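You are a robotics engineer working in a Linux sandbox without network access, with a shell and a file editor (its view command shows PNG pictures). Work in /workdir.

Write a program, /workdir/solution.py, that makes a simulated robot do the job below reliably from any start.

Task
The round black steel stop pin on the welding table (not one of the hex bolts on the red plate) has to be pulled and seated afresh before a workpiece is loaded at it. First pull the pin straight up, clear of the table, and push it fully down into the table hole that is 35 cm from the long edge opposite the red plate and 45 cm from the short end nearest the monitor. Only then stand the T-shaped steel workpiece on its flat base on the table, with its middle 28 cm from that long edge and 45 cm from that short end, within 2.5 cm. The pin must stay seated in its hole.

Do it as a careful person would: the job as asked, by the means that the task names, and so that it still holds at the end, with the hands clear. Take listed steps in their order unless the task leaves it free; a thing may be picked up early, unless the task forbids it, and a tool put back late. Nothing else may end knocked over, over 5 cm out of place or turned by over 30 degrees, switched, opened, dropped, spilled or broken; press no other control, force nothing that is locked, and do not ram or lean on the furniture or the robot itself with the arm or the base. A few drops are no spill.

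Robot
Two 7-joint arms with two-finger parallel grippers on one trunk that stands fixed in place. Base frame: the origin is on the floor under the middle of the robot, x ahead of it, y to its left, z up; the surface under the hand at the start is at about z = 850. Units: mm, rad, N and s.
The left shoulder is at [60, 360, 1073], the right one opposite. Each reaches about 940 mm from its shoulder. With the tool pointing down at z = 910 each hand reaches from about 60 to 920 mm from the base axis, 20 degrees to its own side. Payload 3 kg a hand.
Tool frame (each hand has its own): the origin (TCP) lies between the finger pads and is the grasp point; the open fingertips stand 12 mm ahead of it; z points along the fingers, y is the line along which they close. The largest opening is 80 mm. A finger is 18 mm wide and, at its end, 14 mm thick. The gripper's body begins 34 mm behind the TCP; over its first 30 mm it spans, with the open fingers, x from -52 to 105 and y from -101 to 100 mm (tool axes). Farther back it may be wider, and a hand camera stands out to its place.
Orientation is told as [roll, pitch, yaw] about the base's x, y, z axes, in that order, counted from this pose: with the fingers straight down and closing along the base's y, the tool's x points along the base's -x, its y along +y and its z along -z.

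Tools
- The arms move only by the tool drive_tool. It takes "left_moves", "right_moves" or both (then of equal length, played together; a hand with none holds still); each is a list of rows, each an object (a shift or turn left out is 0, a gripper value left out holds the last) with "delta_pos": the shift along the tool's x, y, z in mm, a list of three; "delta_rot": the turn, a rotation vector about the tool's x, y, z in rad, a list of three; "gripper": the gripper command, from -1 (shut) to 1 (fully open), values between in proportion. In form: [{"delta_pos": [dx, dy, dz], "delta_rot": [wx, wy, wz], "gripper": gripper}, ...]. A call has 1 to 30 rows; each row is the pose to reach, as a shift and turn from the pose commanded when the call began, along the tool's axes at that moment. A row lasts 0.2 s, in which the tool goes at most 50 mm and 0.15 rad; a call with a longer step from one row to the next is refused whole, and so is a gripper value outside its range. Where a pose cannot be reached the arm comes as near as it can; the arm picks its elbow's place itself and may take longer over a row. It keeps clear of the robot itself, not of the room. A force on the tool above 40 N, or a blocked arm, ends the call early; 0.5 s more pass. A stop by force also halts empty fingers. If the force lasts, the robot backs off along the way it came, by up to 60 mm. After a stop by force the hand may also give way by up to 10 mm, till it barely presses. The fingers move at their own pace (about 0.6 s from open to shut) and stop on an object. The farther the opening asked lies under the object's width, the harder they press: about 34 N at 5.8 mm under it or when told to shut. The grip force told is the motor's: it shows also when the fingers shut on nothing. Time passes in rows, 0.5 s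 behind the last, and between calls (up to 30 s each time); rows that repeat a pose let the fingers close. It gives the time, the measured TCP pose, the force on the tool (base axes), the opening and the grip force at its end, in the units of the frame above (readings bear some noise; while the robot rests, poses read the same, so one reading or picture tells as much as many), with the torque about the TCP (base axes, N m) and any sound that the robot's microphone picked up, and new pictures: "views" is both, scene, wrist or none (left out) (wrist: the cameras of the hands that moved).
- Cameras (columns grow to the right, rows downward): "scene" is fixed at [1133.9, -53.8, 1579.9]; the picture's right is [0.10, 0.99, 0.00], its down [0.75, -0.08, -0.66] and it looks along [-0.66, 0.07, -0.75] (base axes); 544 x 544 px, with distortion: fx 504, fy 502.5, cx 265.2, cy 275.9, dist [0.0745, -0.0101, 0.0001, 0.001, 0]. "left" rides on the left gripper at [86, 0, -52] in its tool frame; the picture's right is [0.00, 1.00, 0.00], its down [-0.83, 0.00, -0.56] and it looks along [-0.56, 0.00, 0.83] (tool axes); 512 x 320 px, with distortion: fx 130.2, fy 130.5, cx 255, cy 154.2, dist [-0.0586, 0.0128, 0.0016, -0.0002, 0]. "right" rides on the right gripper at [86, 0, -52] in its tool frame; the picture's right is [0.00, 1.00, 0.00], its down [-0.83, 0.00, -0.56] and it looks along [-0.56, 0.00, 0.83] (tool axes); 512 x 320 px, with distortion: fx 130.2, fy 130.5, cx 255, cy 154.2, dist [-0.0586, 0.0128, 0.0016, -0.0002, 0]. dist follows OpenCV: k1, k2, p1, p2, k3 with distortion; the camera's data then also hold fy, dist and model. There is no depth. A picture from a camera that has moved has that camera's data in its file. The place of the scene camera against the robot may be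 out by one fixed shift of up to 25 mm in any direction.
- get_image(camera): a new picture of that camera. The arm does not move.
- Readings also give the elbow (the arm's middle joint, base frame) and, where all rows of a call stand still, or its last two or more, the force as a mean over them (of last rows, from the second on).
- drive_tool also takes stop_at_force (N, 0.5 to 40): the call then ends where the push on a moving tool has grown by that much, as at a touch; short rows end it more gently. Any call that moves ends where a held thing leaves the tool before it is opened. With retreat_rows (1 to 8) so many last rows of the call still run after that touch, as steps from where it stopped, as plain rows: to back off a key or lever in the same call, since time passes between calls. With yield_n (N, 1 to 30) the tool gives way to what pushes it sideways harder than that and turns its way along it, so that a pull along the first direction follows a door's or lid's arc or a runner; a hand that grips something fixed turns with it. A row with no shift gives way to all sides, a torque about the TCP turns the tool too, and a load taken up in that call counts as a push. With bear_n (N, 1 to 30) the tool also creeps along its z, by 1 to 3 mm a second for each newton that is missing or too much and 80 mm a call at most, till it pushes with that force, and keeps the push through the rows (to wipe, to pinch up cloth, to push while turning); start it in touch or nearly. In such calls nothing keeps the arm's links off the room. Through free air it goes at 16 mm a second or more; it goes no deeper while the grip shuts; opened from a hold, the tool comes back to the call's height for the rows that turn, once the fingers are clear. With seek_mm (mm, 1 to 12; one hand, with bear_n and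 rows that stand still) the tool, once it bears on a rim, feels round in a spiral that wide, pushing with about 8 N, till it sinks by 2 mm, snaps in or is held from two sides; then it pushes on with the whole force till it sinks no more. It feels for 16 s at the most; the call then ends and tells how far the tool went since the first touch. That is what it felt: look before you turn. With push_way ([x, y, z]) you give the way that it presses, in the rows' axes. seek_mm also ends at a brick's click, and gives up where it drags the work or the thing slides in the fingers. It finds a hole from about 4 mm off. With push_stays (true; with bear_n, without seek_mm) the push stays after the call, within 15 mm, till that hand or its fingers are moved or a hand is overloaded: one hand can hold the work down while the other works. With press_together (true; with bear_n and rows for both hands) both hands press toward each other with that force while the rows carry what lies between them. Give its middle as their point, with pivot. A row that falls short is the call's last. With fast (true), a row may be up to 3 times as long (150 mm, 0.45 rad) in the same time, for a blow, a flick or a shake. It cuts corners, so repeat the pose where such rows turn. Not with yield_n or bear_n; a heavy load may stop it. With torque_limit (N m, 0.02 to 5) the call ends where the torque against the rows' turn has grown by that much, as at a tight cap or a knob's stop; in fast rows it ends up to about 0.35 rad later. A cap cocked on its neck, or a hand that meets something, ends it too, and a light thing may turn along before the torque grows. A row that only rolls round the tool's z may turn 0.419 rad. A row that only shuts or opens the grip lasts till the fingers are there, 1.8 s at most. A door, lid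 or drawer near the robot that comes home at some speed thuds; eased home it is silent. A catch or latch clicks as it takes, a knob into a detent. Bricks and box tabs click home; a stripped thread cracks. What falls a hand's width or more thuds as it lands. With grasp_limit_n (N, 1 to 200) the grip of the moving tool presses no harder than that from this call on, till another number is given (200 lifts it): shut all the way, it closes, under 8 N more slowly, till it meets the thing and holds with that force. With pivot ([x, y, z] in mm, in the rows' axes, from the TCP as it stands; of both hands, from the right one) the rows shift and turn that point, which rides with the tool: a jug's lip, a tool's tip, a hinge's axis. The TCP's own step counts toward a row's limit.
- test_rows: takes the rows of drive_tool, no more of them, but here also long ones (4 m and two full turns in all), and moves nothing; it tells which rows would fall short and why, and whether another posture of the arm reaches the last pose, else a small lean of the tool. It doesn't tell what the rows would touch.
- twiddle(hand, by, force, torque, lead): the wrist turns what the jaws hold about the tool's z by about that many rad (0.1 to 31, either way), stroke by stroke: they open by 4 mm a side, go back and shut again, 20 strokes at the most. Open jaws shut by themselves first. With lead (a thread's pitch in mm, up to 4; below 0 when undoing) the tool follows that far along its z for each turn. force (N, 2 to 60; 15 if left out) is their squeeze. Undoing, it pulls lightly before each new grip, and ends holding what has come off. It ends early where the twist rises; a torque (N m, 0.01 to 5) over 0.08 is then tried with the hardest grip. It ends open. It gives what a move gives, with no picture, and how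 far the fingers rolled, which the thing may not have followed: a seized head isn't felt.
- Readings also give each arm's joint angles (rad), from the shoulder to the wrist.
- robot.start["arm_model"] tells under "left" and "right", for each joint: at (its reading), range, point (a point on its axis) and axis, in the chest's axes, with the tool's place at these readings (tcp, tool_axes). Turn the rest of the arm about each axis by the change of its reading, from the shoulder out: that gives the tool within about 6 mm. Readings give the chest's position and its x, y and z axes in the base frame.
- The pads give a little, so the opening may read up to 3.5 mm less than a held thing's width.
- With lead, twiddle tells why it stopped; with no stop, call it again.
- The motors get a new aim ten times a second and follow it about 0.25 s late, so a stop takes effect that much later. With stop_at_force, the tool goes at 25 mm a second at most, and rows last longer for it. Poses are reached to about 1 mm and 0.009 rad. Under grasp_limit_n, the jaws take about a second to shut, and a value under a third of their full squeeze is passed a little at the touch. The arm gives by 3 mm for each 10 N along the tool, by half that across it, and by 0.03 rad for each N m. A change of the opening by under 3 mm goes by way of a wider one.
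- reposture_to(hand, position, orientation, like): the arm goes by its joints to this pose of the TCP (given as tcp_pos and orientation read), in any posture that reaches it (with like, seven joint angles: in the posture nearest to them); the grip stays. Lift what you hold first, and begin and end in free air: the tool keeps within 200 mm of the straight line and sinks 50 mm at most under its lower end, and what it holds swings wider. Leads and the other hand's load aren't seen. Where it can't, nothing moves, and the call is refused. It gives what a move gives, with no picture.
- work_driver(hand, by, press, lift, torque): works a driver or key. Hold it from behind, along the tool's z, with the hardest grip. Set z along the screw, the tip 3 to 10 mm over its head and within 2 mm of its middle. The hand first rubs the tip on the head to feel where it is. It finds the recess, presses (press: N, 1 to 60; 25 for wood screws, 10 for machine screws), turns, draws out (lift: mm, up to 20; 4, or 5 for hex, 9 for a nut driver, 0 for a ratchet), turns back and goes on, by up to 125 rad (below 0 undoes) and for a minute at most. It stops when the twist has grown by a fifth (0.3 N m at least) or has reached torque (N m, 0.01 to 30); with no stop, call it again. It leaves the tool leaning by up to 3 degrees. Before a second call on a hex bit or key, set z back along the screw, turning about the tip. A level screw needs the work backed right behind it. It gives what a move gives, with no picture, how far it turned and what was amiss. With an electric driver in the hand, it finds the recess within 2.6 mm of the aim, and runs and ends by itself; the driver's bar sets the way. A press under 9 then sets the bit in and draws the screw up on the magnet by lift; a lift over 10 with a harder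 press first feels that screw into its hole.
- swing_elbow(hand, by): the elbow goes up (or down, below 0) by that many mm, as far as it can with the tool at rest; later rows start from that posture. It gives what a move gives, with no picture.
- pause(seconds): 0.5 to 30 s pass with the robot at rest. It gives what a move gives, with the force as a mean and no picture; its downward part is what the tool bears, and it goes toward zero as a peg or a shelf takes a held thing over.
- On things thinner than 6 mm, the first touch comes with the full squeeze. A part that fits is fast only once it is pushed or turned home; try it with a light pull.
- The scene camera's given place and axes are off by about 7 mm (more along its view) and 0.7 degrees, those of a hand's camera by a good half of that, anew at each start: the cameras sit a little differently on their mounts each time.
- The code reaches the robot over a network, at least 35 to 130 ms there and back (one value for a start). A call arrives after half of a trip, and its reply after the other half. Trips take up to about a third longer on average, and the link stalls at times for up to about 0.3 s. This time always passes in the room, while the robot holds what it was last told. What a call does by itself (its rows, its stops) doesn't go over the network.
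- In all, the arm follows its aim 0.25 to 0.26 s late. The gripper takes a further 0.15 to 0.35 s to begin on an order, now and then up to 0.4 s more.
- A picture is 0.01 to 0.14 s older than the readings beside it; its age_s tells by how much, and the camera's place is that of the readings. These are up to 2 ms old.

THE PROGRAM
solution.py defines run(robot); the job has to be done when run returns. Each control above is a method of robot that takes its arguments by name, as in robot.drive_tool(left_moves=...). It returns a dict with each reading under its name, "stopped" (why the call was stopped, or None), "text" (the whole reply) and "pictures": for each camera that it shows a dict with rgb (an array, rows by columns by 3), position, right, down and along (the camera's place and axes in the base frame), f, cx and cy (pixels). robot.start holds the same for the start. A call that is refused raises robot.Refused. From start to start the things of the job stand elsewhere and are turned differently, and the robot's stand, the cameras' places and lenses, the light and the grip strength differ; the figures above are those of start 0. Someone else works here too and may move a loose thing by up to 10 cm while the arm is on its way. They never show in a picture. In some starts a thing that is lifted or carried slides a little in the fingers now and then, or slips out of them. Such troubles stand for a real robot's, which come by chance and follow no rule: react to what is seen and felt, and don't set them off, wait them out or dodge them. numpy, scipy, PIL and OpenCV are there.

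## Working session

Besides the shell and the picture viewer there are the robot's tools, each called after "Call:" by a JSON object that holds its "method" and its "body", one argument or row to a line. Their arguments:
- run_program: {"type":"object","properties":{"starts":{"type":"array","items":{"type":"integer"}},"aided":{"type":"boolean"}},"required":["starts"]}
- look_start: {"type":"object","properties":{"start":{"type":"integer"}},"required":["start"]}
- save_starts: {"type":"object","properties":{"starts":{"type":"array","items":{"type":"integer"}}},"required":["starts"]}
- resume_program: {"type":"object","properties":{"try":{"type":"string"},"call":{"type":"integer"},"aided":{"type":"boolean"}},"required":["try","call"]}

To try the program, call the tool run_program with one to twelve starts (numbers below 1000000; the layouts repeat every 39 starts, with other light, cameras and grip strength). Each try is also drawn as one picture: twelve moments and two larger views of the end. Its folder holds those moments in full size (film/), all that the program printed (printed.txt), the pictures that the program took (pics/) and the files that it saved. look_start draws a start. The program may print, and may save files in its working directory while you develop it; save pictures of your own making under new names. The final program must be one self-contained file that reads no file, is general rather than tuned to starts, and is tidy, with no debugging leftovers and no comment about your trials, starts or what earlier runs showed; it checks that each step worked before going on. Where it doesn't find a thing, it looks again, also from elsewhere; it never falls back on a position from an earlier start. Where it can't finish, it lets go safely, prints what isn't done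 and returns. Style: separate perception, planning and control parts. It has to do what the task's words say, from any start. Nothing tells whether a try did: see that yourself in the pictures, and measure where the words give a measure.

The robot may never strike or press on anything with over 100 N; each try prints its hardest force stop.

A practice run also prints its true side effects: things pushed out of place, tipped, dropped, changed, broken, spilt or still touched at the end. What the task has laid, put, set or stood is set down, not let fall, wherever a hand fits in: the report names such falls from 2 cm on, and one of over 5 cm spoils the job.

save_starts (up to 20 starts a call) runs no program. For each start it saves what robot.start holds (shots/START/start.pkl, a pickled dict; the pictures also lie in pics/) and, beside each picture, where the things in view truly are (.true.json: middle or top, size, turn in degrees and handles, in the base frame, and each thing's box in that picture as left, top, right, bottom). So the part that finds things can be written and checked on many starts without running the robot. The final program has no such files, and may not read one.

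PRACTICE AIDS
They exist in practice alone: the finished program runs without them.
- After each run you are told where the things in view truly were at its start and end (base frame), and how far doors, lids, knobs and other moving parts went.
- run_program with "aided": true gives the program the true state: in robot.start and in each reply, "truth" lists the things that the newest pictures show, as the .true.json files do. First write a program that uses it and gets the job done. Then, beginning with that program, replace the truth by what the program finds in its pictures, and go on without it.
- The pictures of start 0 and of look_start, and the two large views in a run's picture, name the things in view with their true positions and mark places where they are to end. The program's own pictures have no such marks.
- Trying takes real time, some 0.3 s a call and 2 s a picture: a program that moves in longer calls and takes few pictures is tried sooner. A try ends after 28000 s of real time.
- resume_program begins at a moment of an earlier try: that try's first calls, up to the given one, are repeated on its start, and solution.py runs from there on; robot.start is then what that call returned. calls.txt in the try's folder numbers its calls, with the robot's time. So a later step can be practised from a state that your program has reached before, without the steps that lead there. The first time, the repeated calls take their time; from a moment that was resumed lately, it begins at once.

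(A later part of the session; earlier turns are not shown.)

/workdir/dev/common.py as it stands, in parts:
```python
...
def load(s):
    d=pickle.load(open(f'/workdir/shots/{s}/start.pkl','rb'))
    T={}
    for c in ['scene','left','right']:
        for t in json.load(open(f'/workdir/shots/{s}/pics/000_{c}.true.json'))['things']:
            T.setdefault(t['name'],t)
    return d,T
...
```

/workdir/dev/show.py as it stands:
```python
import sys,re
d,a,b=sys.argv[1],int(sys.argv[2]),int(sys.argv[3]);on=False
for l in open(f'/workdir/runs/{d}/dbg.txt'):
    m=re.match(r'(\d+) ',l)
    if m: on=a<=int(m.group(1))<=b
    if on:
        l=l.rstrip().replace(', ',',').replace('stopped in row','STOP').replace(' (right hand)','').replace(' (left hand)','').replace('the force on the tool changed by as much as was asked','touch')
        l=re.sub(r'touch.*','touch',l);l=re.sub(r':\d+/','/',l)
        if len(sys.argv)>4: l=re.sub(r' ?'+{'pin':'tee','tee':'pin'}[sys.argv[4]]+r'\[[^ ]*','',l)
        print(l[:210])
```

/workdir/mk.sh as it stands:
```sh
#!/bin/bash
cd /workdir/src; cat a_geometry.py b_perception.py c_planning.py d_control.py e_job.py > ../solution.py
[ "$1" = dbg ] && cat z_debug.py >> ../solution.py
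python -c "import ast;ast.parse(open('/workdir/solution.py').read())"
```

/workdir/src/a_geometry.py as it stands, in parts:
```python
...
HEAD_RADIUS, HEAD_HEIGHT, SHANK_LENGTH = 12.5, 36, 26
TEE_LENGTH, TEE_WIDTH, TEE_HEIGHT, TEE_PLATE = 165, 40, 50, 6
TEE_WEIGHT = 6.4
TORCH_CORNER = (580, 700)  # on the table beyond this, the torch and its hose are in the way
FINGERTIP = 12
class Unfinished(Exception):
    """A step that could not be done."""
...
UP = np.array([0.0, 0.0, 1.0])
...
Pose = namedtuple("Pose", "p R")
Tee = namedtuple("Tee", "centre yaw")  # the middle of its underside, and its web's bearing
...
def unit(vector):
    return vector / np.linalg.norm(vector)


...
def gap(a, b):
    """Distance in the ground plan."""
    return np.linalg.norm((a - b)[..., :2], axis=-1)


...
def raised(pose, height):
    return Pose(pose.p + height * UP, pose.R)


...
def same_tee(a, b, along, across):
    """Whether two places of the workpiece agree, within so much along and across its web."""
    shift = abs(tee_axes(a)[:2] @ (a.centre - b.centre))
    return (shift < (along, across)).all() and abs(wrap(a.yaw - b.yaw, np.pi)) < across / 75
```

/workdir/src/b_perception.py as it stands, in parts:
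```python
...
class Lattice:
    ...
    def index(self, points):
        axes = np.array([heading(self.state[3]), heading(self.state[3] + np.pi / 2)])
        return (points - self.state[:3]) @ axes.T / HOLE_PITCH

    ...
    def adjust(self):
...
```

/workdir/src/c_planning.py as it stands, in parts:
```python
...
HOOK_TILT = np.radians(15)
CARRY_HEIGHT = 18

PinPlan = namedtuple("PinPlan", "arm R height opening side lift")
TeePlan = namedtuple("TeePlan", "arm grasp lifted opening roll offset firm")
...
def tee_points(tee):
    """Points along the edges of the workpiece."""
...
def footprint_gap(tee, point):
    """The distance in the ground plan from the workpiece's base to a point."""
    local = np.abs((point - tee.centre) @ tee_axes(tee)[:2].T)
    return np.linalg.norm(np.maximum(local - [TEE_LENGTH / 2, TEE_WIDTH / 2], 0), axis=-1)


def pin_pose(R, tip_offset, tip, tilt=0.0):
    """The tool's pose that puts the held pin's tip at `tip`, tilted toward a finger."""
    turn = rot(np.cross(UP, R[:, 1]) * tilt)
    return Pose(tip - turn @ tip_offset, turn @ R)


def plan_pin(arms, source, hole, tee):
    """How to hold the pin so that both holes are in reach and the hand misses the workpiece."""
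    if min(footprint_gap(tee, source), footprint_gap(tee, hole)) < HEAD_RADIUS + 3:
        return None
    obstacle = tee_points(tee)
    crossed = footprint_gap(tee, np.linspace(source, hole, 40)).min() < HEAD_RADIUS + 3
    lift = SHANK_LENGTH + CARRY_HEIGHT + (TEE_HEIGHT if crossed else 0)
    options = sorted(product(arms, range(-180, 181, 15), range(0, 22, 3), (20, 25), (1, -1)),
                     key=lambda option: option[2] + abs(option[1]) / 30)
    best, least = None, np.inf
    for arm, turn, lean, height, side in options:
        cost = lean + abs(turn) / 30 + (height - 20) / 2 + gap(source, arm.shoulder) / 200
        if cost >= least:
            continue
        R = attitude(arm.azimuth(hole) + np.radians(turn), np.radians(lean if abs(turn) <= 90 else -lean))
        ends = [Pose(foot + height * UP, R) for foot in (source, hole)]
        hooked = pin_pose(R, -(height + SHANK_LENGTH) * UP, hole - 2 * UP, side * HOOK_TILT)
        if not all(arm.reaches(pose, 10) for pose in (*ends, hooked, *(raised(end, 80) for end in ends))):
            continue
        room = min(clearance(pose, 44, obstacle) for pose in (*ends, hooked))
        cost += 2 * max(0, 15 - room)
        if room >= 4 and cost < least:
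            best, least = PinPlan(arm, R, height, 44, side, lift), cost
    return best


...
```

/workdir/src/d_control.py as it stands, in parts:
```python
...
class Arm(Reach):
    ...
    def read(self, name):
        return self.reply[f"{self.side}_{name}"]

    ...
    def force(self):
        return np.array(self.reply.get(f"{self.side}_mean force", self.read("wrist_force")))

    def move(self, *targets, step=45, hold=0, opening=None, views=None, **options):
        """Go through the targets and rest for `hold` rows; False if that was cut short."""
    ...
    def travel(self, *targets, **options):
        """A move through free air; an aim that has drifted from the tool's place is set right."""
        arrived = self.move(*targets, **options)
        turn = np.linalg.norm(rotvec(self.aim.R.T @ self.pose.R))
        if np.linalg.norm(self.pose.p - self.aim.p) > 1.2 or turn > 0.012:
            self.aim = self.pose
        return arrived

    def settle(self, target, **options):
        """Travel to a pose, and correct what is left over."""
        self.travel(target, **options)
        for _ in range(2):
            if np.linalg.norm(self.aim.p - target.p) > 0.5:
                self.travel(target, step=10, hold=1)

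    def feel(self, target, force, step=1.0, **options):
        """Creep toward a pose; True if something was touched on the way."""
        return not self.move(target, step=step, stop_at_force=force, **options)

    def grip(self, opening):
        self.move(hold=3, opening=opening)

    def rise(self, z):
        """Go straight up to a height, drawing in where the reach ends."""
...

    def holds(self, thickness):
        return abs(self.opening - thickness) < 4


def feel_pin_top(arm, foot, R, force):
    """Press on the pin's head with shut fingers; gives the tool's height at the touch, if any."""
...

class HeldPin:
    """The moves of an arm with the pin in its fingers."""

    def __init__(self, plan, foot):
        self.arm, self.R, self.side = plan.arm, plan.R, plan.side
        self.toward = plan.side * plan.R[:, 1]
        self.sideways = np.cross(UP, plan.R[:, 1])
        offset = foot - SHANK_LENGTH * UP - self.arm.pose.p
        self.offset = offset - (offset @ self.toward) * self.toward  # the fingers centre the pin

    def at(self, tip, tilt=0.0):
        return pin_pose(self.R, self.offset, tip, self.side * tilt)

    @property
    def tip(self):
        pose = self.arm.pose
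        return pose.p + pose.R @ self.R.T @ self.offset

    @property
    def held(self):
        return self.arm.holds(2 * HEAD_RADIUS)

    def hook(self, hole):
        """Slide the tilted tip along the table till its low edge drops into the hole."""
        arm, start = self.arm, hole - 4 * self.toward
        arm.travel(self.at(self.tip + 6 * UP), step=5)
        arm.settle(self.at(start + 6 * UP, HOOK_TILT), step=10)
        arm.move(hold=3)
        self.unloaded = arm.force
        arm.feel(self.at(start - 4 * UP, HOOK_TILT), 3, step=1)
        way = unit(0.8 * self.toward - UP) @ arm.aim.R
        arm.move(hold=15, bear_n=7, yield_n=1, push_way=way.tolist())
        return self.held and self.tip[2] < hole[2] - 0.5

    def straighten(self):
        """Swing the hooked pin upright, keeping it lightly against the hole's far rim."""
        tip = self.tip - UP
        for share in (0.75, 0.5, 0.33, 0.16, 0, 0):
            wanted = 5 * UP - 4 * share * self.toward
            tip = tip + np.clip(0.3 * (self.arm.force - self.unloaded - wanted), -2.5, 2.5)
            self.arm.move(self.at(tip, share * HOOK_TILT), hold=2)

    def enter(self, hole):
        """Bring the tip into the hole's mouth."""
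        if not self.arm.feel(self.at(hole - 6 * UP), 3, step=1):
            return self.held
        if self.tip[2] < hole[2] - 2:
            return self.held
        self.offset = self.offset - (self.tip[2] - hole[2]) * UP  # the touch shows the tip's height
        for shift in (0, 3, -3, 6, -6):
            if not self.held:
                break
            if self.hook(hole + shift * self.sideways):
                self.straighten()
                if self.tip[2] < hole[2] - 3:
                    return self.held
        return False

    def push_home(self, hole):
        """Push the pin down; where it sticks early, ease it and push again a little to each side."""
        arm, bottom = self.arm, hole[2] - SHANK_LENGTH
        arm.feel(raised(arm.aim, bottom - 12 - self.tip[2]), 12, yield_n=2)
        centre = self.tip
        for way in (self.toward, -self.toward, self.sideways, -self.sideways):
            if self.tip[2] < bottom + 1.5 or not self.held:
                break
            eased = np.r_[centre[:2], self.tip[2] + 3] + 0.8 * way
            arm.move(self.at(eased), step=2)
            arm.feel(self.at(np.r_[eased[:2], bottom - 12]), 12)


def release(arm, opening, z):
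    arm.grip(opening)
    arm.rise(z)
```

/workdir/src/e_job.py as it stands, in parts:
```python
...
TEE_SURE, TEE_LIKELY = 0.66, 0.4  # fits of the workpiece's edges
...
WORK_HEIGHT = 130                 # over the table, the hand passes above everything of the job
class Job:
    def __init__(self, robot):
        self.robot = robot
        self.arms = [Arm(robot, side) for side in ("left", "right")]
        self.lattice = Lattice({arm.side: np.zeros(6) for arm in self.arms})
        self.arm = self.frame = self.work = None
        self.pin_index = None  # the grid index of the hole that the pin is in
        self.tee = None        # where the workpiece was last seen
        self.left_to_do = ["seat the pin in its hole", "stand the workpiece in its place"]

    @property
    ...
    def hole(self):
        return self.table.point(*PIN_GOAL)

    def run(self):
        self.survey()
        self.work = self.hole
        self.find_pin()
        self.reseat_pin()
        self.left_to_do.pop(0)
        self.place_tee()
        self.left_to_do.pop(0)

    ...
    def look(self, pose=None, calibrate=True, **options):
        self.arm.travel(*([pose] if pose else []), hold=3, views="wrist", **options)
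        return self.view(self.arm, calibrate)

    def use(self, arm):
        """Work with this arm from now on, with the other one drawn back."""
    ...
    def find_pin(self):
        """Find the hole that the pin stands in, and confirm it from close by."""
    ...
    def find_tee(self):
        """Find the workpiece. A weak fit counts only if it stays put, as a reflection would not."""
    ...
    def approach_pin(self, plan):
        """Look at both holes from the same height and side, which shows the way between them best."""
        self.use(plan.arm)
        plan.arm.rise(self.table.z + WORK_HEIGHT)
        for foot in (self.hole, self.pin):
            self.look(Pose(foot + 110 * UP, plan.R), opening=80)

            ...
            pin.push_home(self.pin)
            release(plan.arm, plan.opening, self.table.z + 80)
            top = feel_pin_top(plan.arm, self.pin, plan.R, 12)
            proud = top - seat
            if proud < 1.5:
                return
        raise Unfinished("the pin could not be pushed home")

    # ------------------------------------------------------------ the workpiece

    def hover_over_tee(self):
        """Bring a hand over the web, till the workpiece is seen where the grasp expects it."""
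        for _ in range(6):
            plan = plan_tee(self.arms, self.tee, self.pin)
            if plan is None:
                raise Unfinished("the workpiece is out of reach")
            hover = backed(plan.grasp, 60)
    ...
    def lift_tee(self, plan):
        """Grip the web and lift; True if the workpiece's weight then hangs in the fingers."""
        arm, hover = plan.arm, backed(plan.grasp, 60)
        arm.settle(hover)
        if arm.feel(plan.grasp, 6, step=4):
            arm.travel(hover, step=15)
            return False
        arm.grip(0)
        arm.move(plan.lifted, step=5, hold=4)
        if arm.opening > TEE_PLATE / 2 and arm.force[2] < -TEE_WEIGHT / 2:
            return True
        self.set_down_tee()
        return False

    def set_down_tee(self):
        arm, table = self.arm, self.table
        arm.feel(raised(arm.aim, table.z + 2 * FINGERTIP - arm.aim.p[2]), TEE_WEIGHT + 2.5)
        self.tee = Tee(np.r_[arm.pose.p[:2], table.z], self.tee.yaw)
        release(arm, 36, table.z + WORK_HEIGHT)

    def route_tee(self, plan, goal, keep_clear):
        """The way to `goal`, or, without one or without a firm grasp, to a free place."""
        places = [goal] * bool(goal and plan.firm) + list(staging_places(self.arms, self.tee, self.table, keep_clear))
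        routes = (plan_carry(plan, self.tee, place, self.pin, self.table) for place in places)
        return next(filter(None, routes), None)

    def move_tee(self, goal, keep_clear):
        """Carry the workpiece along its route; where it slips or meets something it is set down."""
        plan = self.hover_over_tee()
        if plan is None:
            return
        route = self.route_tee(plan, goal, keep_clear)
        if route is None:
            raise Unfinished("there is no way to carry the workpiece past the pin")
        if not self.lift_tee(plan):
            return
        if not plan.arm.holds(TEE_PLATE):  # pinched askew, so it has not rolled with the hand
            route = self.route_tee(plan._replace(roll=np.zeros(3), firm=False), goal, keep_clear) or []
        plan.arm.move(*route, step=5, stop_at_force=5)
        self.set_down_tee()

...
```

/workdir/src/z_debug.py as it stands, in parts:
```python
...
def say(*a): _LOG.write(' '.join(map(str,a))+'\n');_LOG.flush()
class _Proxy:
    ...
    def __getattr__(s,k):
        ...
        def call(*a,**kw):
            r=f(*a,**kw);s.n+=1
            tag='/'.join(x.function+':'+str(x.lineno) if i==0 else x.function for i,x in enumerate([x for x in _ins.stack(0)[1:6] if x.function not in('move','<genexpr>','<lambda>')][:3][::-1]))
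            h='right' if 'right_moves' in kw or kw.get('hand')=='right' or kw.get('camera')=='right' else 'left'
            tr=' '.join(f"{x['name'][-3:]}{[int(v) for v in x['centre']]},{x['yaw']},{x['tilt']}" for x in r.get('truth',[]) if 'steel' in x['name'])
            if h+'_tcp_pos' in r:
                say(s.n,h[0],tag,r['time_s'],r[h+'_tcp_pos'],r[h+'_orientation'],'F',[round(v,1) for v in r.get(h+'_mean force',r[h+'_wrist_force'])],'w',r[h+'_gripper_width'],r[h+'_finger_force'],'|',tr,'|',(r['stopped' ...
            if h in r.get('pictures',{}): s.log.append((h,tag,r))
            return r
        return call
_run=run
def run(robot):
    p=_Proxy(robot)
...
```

View /workdir/pics/s.png

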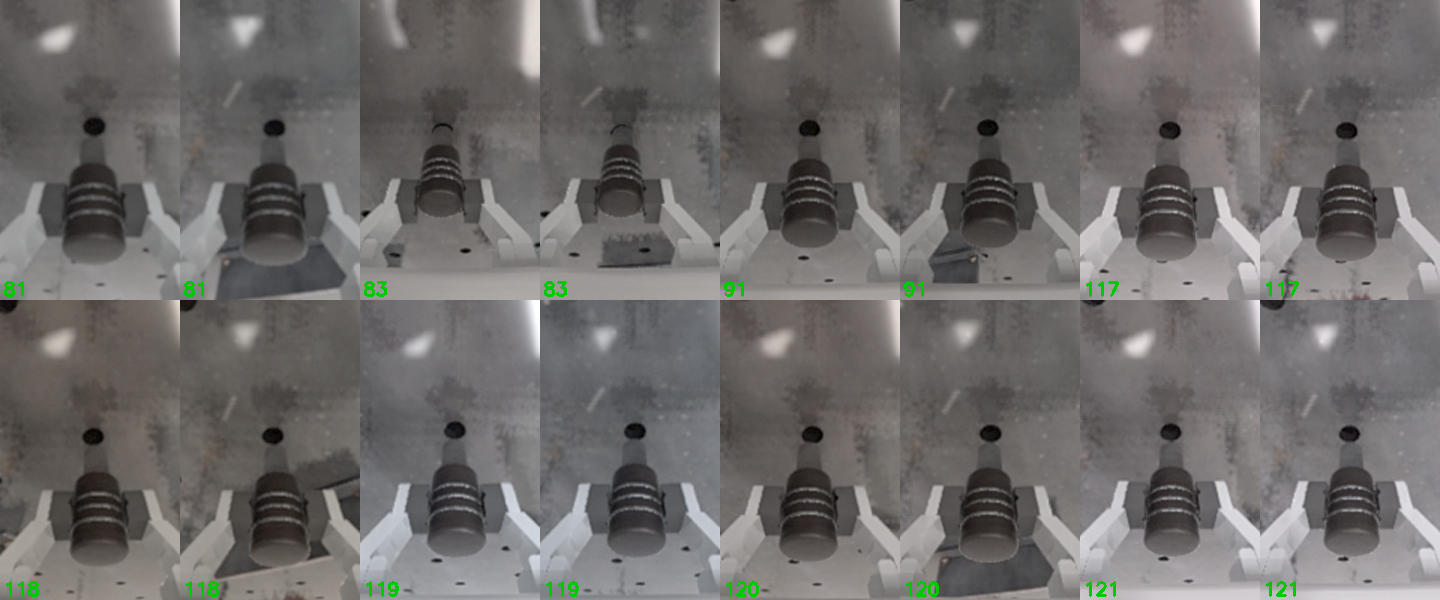

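```bash
cd /workdir && python dev/show.py 013_start58 4 70 | cut -c1-175 | awk 'NR<=6 || /grip|feel/' | head -40
```

```text
4 l run/look/travel 7.2 [462.7,210.4,1273.0] [-0.006,-0.95,-0.353] F [0.1,-0.1,0.4] w 79.8 0.1 | pin[750,300,855],10.0,0 tee[790,-8,875],-180.0,0 |
5 l run/run/look 8.0 [462.8,210.2,1272.9] [-0.005,-0.948,-0.354] F [0.1,0.0,-0.2] w 79.8 0.1 | pin[750,300,855],10.0,0 tee[790,-8,875],-180.0,0 |
6 l run/look/travel 11.5 [734.7,25.1,1069.5] [-0.004,0.002,-1.281] F [0.1,-0.2,-1.0] w 79.8 0.1 | pin[750,300,855],10.0,0 tee[790,-8,875],-180.0,0 |
7 l run/run/look 12.2 [734.6,25.4,1069.8] [-0.002,0.0,-1.279] F [0.2,0.1,-0.2] w 79.8 0.1 | pin[750,300,855],10.0,0 tee[790,-8,875],-180.0,0 |
8 l run/look/travel 15.5 [733.8,91.9,1030.0] [-0.002,0.0,0.44] F [0.5,1.0,0.8] w 79.8 0.1 | pin[750,300,855],10.0,0 tee[790,-8,875],-180.0,0 |
9 l run/run/look 16.2 [733.9,91.8,1030.0] [-0.002,0.0,0.44] F [-0.0,0.2,0.0] w 79.8 0.1 | pin[750,300,855],10.0,0 tee[790,-8,875],-180.0,0 |
14 l feel_pin_top/settle/travel 23.1 [749.8,299.9,930.2] [-0.007,-0.054,0.044] F [0.3,0.0,-0.1] w 0.1 19.6 | pin[750,300,855],10.0,0 tee[742,37,875],178.0,0 |
15 l run/feel_pin_top/feel 26.1 [750.1,299.4,902.9] [-0.005,-0.054,0.044] F [0.3,0.4,-0.1] w 0.1 19.1 | pin[750,300,855],10.0,0 tee[742,37,875],178.0,0 |
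16 l run/feel_pin_top/feel 28.4 [750.5,299.2,898.6] [-0.005,-0.054,0.044] F [0.2,0.1,-0.6] w 0.1 19.6 | pin[750,300,855],10.0,0 tee[742,37,875],178.0,0 | STOP 9: touch
17 l run/feel_pin_top/travel 29.6 [749.8,300.3,929.2] [0.007,-0.056,0.042] F [0.5,-0.5,-0.8] w 0.1 19.7 | pin[750,300,855],10.0,0 tee[742,37,875],178.0,0 |
19 l run/run/feel 33.5 [749.9,299.7,875.7] [0.004,-0.054,0.042] F [0.1,0.4,0.4] w 44.0 0.0 | pin[750,300,855],10.0,0 tee[742,37,875],178.0,0 |
20 l run/run/grip 35.0 [749.9,299.9,875.5] [0.004,-0.054,0.042] F [-0.1,-0.0,-0.0] w 24.6 40.3 | pin[750,300,855],10.0,0 tee[742,37,875],178.0,0 |
27 l run/enter/feel 48.4 [750.6,-0.1,901.6] [0.004,-0.054,0.042] F [-1.0,0.8,0.1] w 24.6 39.6 | pin[751,0,881],10.0,0 tee[732,-93,875],175.0,0 | STOP 21: touch
31 l enter/hook/feel 53.4 [749.4,9.6,903.8] [-0.266,-0.049,0.054] F [1.0,0.0,0.0] w 24.6 39.8 | pin[750,4,884],10.0,15 tee[732,-93,875],175.0,0 | STOP 5: touch
39 l run/push_home/feel 67.7 [750.4,0.1,881.7] [0.009,-0.054,0.042] F [0.0,0.4,-0.2] w 24.6 40.2 | pin[750,0,861],11.0,0 tee[732,-93,875],175.0,0 | STOP 16: touch
40 l run/push_home/feel 70.0 [750.2,0.3,881.6] [0.002,-0.056,0.044] F [-0.2,-0.4,1.4] w 24.6 40.1 | pin[750,0,861],11.0,0 tee[732,-93,875],175.0,0 | STOP 9: touch
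41 l run/push_home/feel 72.3 [750.1,0.4,881.5] [-0.004,-0.056,0.044] F [0.2,0.6,1.2] w 24.2 39.9 | pin[750,0,861],11.0,1 tee[732,-93,875],175.0,0 | STOP 9: touch
42 l run/release/grip 73.8 [750.1,0.4,881.6] [-0.004,-0.056,0.044] F [0.1,-0.1,-0.1] w 44.6 0.1 | pin[750,1,861],11.0,2 tee[732,-93,875],175.0,0 |
44 l feel_pin_top/settle/travel 75.9 [749.2,-0.6,930.5] [0.0,-0.052,0.043] F [-0.1,-0.1,-0.1] w 0.1 28.5 | pin[750,1,861],11.0,2 tee[732,-93,875],175.0,0 |
45 l run/feel_pin_top/feel 78.9 [750.3,-0.4,904.3] [-0.002,-0.054,0.044] F [-1.1,0.7,5.8] w 0.1 28.6 | pin[750,1,861],11.0,2 tee[732,-93,875],175.0,0 |
46 l run/feel_pin_top/feel 81.7 [750.8,-0.4,904.4] [-0.007,-0.056,0.044] F [-0.3,-0.3,0.5] w 0.1 28.3 | pin[750,1,860],11.0,2 tee[732,-93,875],175.0,0 | STOP 11: touch
47 l run/feel_pin_top/travel 82.6 [750.2,0.8,929.2] [0.007,-0.054,0.043] F [0.2,0.2,0.3] w 0.1 27.9 | pin[750,1,861],11.0,2 tee[732,-93,875],175.0,0 |
55 r run/bring/feel 99.3 [732.0,-92.0,879.9] [-0.004,0.007,1.482] F [-0.4,0.1,-0.8] w 43.8 0.1 | pin[750,1,861],11.0,2 tee[732,-93,875],175.0,0 |
57 r run/bring/grip 101.7 [731.8,-92.0,880.1] [-0.002,0.005,1.482] F [0.2,0.3,0.2] w 6.1 39.7 | pin[750,1,861],11.0,2 tee[732,-93,875],175.0,0 |
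62 r run/bring/feel 111.6 [680.2,0.6,880.8] [0.0,-0.003,1.571] F [1.0,0.1,-5.7] w 6.1 40.2 | pin[750,0,855],11.0,0 tee[680,-1,875],-180.0,0 | STOP 15: touch
63 r bring/release/grip 113.2 [680.2,0.7,880.7] [-0.002,-0.003,1.571] F [-0.2,-0.1,-0.6] w 35.9 0.0 | pin[750,0,855],11.0,0 tee[680,-1,875],-180.0,0 |
```

```bash
cd /workdir && python - <<'EOF'
p='src/a_geometry.py';s=open(p).read()
s=s.replace("TEE_WEIGHT = 6.4\n","PIN_WEIGHT, TEE_WEIGHT = 1.7, 6.4\n")
open(p,'w').write(s)

p='src/c_planning.py';s=open(p).read()
s=s.replace('"arm R height opening side lift"','"arm R height opening side"')
old=s[s.index("    if min(footprint_gap(tee, source), footprint_gap(tee, hole))"):s.index("    options = sorted(product(arms")]
s=s.replace(old,'''    if footprint_gap(tee, np.linspace(source, hole, 60)).min() < HEAD_RADIUS + 4:
        return None
    obstacle, way = tee_points(tee), unit(hole - source + 1e-6)
''')
s=s.replace("        cost += 2 * max(0, 15 - room)\n","        cost += 2 * max(0, 15 - room) + 6 * abs(way @ R[:, 0])  # best with one finger ahead and one behind\n")
s=s.replace("PinPlan(arm, R, height, 44, side, lift)","PinPlan(arm, R, height, 44, side)")
open(p,'w').write(s)

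p='src/d_control.py';s=open(p).read()
old=s[s.index("class HeldPin:"):]
new='''class HeldPin:
    """The moves of an arm with the pin in its fingers."""

    def __init__(self, plan, tip):
        self.arm, self.R, self.side = plan.arm, plan.R, plan.side
        self.toward = plan.side * plan.R[:, 1]
        self.sideways = np.cross(UP, plan.R[:, 1])
        offset = tip - self.arm.pose.p
        self.offset = offset - (offset @ self.toward) * self.toward  # the fingers centre the pin
        self.length = plan.height + SHANK_LENGTH  # from the tool down to the tip, in a good grip

    def at(self, tip, tilt=0.0):
        return pin_pose(self.R, self.offset, tip, self.side * tilt)

    def at_height(self, z):
        return self.at(np.r_[self.tip[:2], z])

    @property
    def tip(self):
        pose = self.arm.pose
        return pose.p + pose.R @ self.R.T @ self.offset

    @property
    def held(self):
        return self.arm.holds(2 * HEAD_RADIUS)

    def touch_down(self, z):
        """Lower the tip to the table, which shows how far the pin has slid; True if it met a hole."""
        arm = self.arm
        self.offset[2] = -self.length
        if not arm.feel(self.at_height(z - 10), 3) or self.tip[2] < z - 3:
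            return True
        if self.tip[2] > z + 7 and self.held:  # with a light grip the fingers slide back down the head
            arm.move(hold=4, opening=0, grasp_limit_n=3)
            arm.feel(self.at_height(z - 2), 15)
            arm.move(hold=5, opening=0, grasp_limit_n=200)
            arm.travel(raised(arm.pose, 5), step=5)
            if not arm.feel(self.at_height(z - 10), 3):
                return True
        self.offset[2] -= self.tip[2] - z
        return False

    def carry(self, hole):
        """Lift the pin straight up and take it to above a hole; False if it is lost or blocked."""
        arm, stops = self.arm, []
        for _ in range(6):
            arm.feel(self.at_height(hole[2] + CARRY_HEIGHT), 25, step=5, hold=2)
            if not self.held or self.tip[2] < hole[2] + CARRY_HEIGHT / 2:
                return False
            if not arm.feel(self.at(hole + CARRY_HEIGHT * UP), 0.75 * PIN_WEIGHT, step=5):
                arm.settle(self.at(hole + CARRY_HEIGHT * UP), step=5)
                return self.held
            arm.move(hold=6)
            if stops and gap(stops[-1], self.tip) < 10:
                return False
            stops.append(self.tip)
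            if self.held and arm.force[2] > -PIN_WEIGHT / 2:
                self.touch_down(hole[2])
        return False

    def hook(self, hole):
        """Slide the tilted tip along the table till its low edge drops into the hole."""
        arm, start = self.arm, hole - 4 * self.toward
        arm.travel(self.at(self.tip + 6 * UP), step=5)
        arm.settle(self.at(start + 6 * UP, HOOK_TILT), step=10)
        arm.move(hold=3)
        self.unloaded = arm.force
        arm.feel(self.at(start - 4 * UP, HOOK_TILT), 3)
        way = unit(0.8 * self.toward - UP) @ arm.aim.R
        arm.move(hold=15, bear_n=7, yield_n=1, push_way=way.tolist())
        return self.held and self.tip[2] < hole[2] - 0.5

    def straighten(self):
        """Swing the hooked pin upright, keeping it lightly against the hole's far rim."""
        tip = self.tip - UP
        for share in (0.75, 0.5, 0.33, 0.16, 0, 0):
            wanted = 5 * UP - 4 * share * self.toward
            tip = tip + np.clip(0.3 * (self.arm.force - self.unloaded - wanted), -2.5, 2.5)
            self.arm.move(self.at(tip, share * HOOK_TILT), hold=2)

    def enter(self, hole):
        """Bring the tip from above a hole into its mouth."""
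        if self.touch_down(hole[2]):
            return self.held
        for shift in (0, 3, -3, 6, -6):
            if not self.held:
                break
            if self.hook(hole + shift * self.sideways):
                self.straighten()
                if self.tip[2] < hole[2] - 3:
                    return self.held
        self.arm.travel(self.at_height(hole[2] + CARRY_HEIGHT), step=5)
        return False

    def seat(self, hole):
        """Carry the pin to a hole and push it down; False if it did not go in."""
        if not (self.carry(hole) and self.enter(hole)):
            return False
        self.arm.feel(raised(self.arm.aim, hole[2] - SHANK_LENGTH - 12 - self.tip[2]), 12, yield_n=2)
        return True
'''
s=s.replace(old,new)
s=s.replace('''    def holds(self, thickness):''','''    def release(self, opening, z):
        self.grip(opening)
        self.rise(z)

    def holds(self, thickness):''')
open(p,'w').write(s)

p='src/e_job.py';s=open(p).read()
s=s.replace("        self.find_pin()\n        self.reseat_pin()\n","        self.reseat_pin()\n")
s=s.replace("        self.tee = None        # where the workpiece was last seen\n","        self.tee = None        # where the workpiece was last seen\n        self.seat_height = None  # the tool's height when it touches the seated pin\n")
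old=s[s.index("    def plan_pin("):s.index("    # ------------------------------------------------------------ the workpiece")]
new='''    def approach_pin(self):
        """Plan the pin's move and go above it; a workpiece that hinders is first stood aside."""
        for _ in range(5):
            plan = plan_pin(self.arms, self.pin, self.hole, self.find_tee())
            if plan is None:
                way = np.linspace(self.pin, self.hole, 10)
                if footprint_gap(self.tee, way).min() > 150:
                    break
                self.move_tee(None, way)
                continue
            self.use(plan.arm)
            plan.arm.rise(self.table.z + WORK_HEIGHT)
            # Seen from the same height and side, the way between the two holes is known best.
            views = [self.look(Pose(foot + 110 * UP, plan.R), opening=80) for foot in (self.hole, self.pin)]
            score, tee = find_tee(views[0], self.hole, 120, self.workable)
            if score < TEE_SURE - 0.1 or same_tee(tee, self.tee, 30, 8):
                return plan
            self.tee = tee
        raise Unfinished("the pin and its hole are not both free and in reach")

    def feel_pin(self, plan):
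        """How far the pin stands above its seat; None if it is not there."""
        top = feel_pin_top(plan.arm, self.pin, plan.R, 12)
        if top and self.seat_height is None:  # the first touch also tells the table's height
            self.seat_height, self.lattice.height = top, top - FINGERTIP - HEAD_HEIGHT
            self.lattice.adjust()
        return top and top - self.seat_height

    def move_pin(self, plan, proud):
        """Take the pin to its hole, or, failing that, back; True if it went into its hole."""
        arm, grasp = plan.arm, Pose(self.pin + (plan.height + proud) * UP, plan.R)
        arm.settle(raised(grasp, 40), opening=plan.opening, hold=3)
        if not arm.feel(grasp, 6, step=3):
            arm.grip(0)
        pin = HeldPin(plan, self.pin + (proud - SHANK_LENGTH) * UP)
        arrived = pin.held and pin.seat(self.hole)
        if arrived:
            self.pin_index = self.lattice.index(self.hole).round()
        elif pin.held and not pin.seat(self.pin):
            pin.touch_down(self.table.z)
        arm.release(plan.opening, self.table.z + 80)
        return arrived

    def reseat_pin(self):
        """Move the pin till it is felt seated in its hole; after a mishap all is looked at afresh."""
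        for _ in range(5):
            self.find_pin()
            plan = self.approach_pin()
            proud = self.feel_pin(plan)
            if proud is not None and self.move_pin(plan, proud):
                proud = self.feel_pin(plan)
                if proud is not None and proud < 1.5:
                    return
        raise Unfinished("the pin could not be seated")

'''
s=s.replace(old,new)
s=s.replace('''        if arm.opening > TEE_PLATE / 2 and arm.force[2] < -TEE_WEIGHT / 2:''','''        if arm.opening > TEE_PLATE / 2 and (arm.force[2] < -TEE_WEIGHT / 2 or not plan.firm):''')
old=s[s.index("    def set_down_tee("):s.index("    def route_tee(")]
new='''    def set_down_tee(self):
        arm, table = self.arm, self.table
        arm.move(hold=4)
        self.tee = Tee(np.r_[arm.pose.p[:2], table.z], self.tee.yaw)
        if arm.opening > TEE_PLATE / 2:
            arm.feel(raised(arm.aim, table.z + FINGERTIP - arm.aim.p[2]), TEE_WEIGHT + 2.5)
            arm.grip(36)
        arm.rise(table.z + WORK_HEIGHT)

'''
s=s.replace(old,new)
s=s.replace("plan.arm.move(*route, step=5, stop_at_force=5)","plan.arm.move(*route, step=5, stop_at_force=5 if plan.firm else 8)")
open(p,'w').write(s)

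p='src/z_debug.py';s=open(p).read()
s=s.replace('''            r=f(*a,**kw);s.n+=1
            tag=''','''            tag=''')
s=s.replace('''            h='right' if 'right_moves' in kw''','''            _inject(s,k,tag,kw);r=f(*a,**kw);s.n+=1
            h='right' if 'right_moves' in kw''')
s=s.replace("_run=run\n",'''import os as _os,json as _json
_INJ=_json.load(open('/workdir/inject.json')) if _os.path.exists('/workdir/inject.json') else []
def _inject(s,k,tag,kw):
    import re
    if k!='drive_tool': return
    rows=kw.get('left_moves') or kw.get('right_moves');t=re.sub(r':\\d+','',tag)
    if getattr(s,'reclose',0): rows[0].setdefault('gripper',-1);s.reclose=0
    for e in _INJ:
        if t.endswith(e['tag']) and kw.get('stop_at_force',99)<e.get('below',100) and e.get('nth',1)>0:
            e['nth']=e.get('nth',1)-1
            if e['nth']==0:
                rng=np.random.default_rng(int(s.start['left_tcp_pos'][0]*10));i=int(len(rows)*rng.uniform(*e['at']));w=rng.uniform(*e['w']);n=int(rng.integers(*e['rows']))
                rows[i]['gripper']=w/40-1
                if i+n<len(rows): rows[i+n]['gripper']=-1
                s.reclose=1;say('   # INJECT row',i,'of',len(rows),'w',round(w,1),'for',n)
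_run=run
''')
open(p,'w').write(s)
EOF
grep -n "release(" src/*.py | grep -v aided; ./mk.sh dbg
```

```text
src/d_control.py:80:    def release(self, opening, z):
src/e_job.py:185:        arm.release(plan.opening, self.table.z + 80)
```

Call:
{"method": "run_program", "body": {
  "starts": [130,134,137],
  "aided": true
}}

```text
start 130: the program ran to its end; ended at 211 s after 72 calls; force stops 0; side effects: none; picture: runs/021_start130/film.png
truly, at the start (base frame, mm): steel stop pin middle [750.0, 250.0, 855.0], turned 180.0 degrees; fifth row seventh column table hole top [750.0, 50.0, 824.0], turned 180.0 degrees; tacked steel tee middle [936.0, -131.0, 875.0], turned 180.0 degrees; welding table middle [900.0, -250.0, 425.0], turned 180.0 degrees
truly, at the end (base frame, mm): steel stop pin middle [750.0, 50.0, 855.0], turned -179.0 degrees; fifth row seventh column table hole top [750.0, 50.0, 824.0], turned 180.0 degrees; tacked steel tee middle [680.0, 49.0, 875.0], turned -180.0 degrees; welding table middle [900.0, -250.0, 425.0], turned 180.0 degrees
ok

start 134: the program ran to its end; ended at 174 s after 62 calls; force stops 0; side effects: none; picture: runs/021_start134/film.png
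truly, at the start (base frame, mm): steel stop pin middle [750.0, 300.0, 855.0], turned 180.0 degrees; fifth row seventh column table hole top [750.0, 100.0, 824.0], turned 180.0 degrees; tacked steel tee middle [729.0, -195.0, 875.0], turned 180.0 degrees; welding table middle [900.0, -200.0, 425.0], turned 180.0 degrees
truly, at the end (base frame, mm): steel stop pin middle [750.0, 100.0, 855.0], turned -179.0 degrees; fifth row seventh column table hole top [750.0, 100.0, 824.0], turned 180.0 degrees; tacked steel tee middle [678.0, 98.0, 875.0], turned -180.0 degrees; welding table middle [900.0, -200.0, 425.0], turned 180.0 degrees; pliers handle middle [525.0, -602.0, 856.0], turned to -0.0 degrees (shut 24.0, open 0.0); welding pliers middle [541.0, -629.0, 857.0], turned -173.0 degrees
truly, parts that move: pliers handle turns from 24 (shut) to 0 (open) degrees: -0 at the start, -0 to -0 on the way, -0 at the end
ok

start 137: the program ran to its end; ended at 185 s after 63 calls; force stops 0; side effects: none; picture: runs/021_start137/film.png
truly, at the start (base frame, mm): steel stop pin middle [750.0, 250.0, 855.0], turned -180.0 degrees; fifth row seventh column table hole top [750.0, 50.0, 824.0], turned -180.0 degrees; tacked steel tee middle [816.0, -207.0, 875.0], turned -180.0 degrees; welding table middle [900.0, -250.0, 425.0], turned -180.0 degrees
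truly, at the end (base frame, mm): steel stop pin middle [750.0, 50.0, 855.0], turned -179.0 degrees; fifth row seventh column table hole top [750.0, 50.0, 824.0], turned -180.0 degrees; tacked steel tee middle [681.0, 49.0, 875.0], turned -180.0 degrees; welding table middle [900.0, -250.0, 425.0], turned -180.0 degrees
truly, parts that move: pliers handle turns from 24 (shut) to 0 (open) degrees: -0 at the start, -0 to -0 on the way, -0 at the end
ok
```

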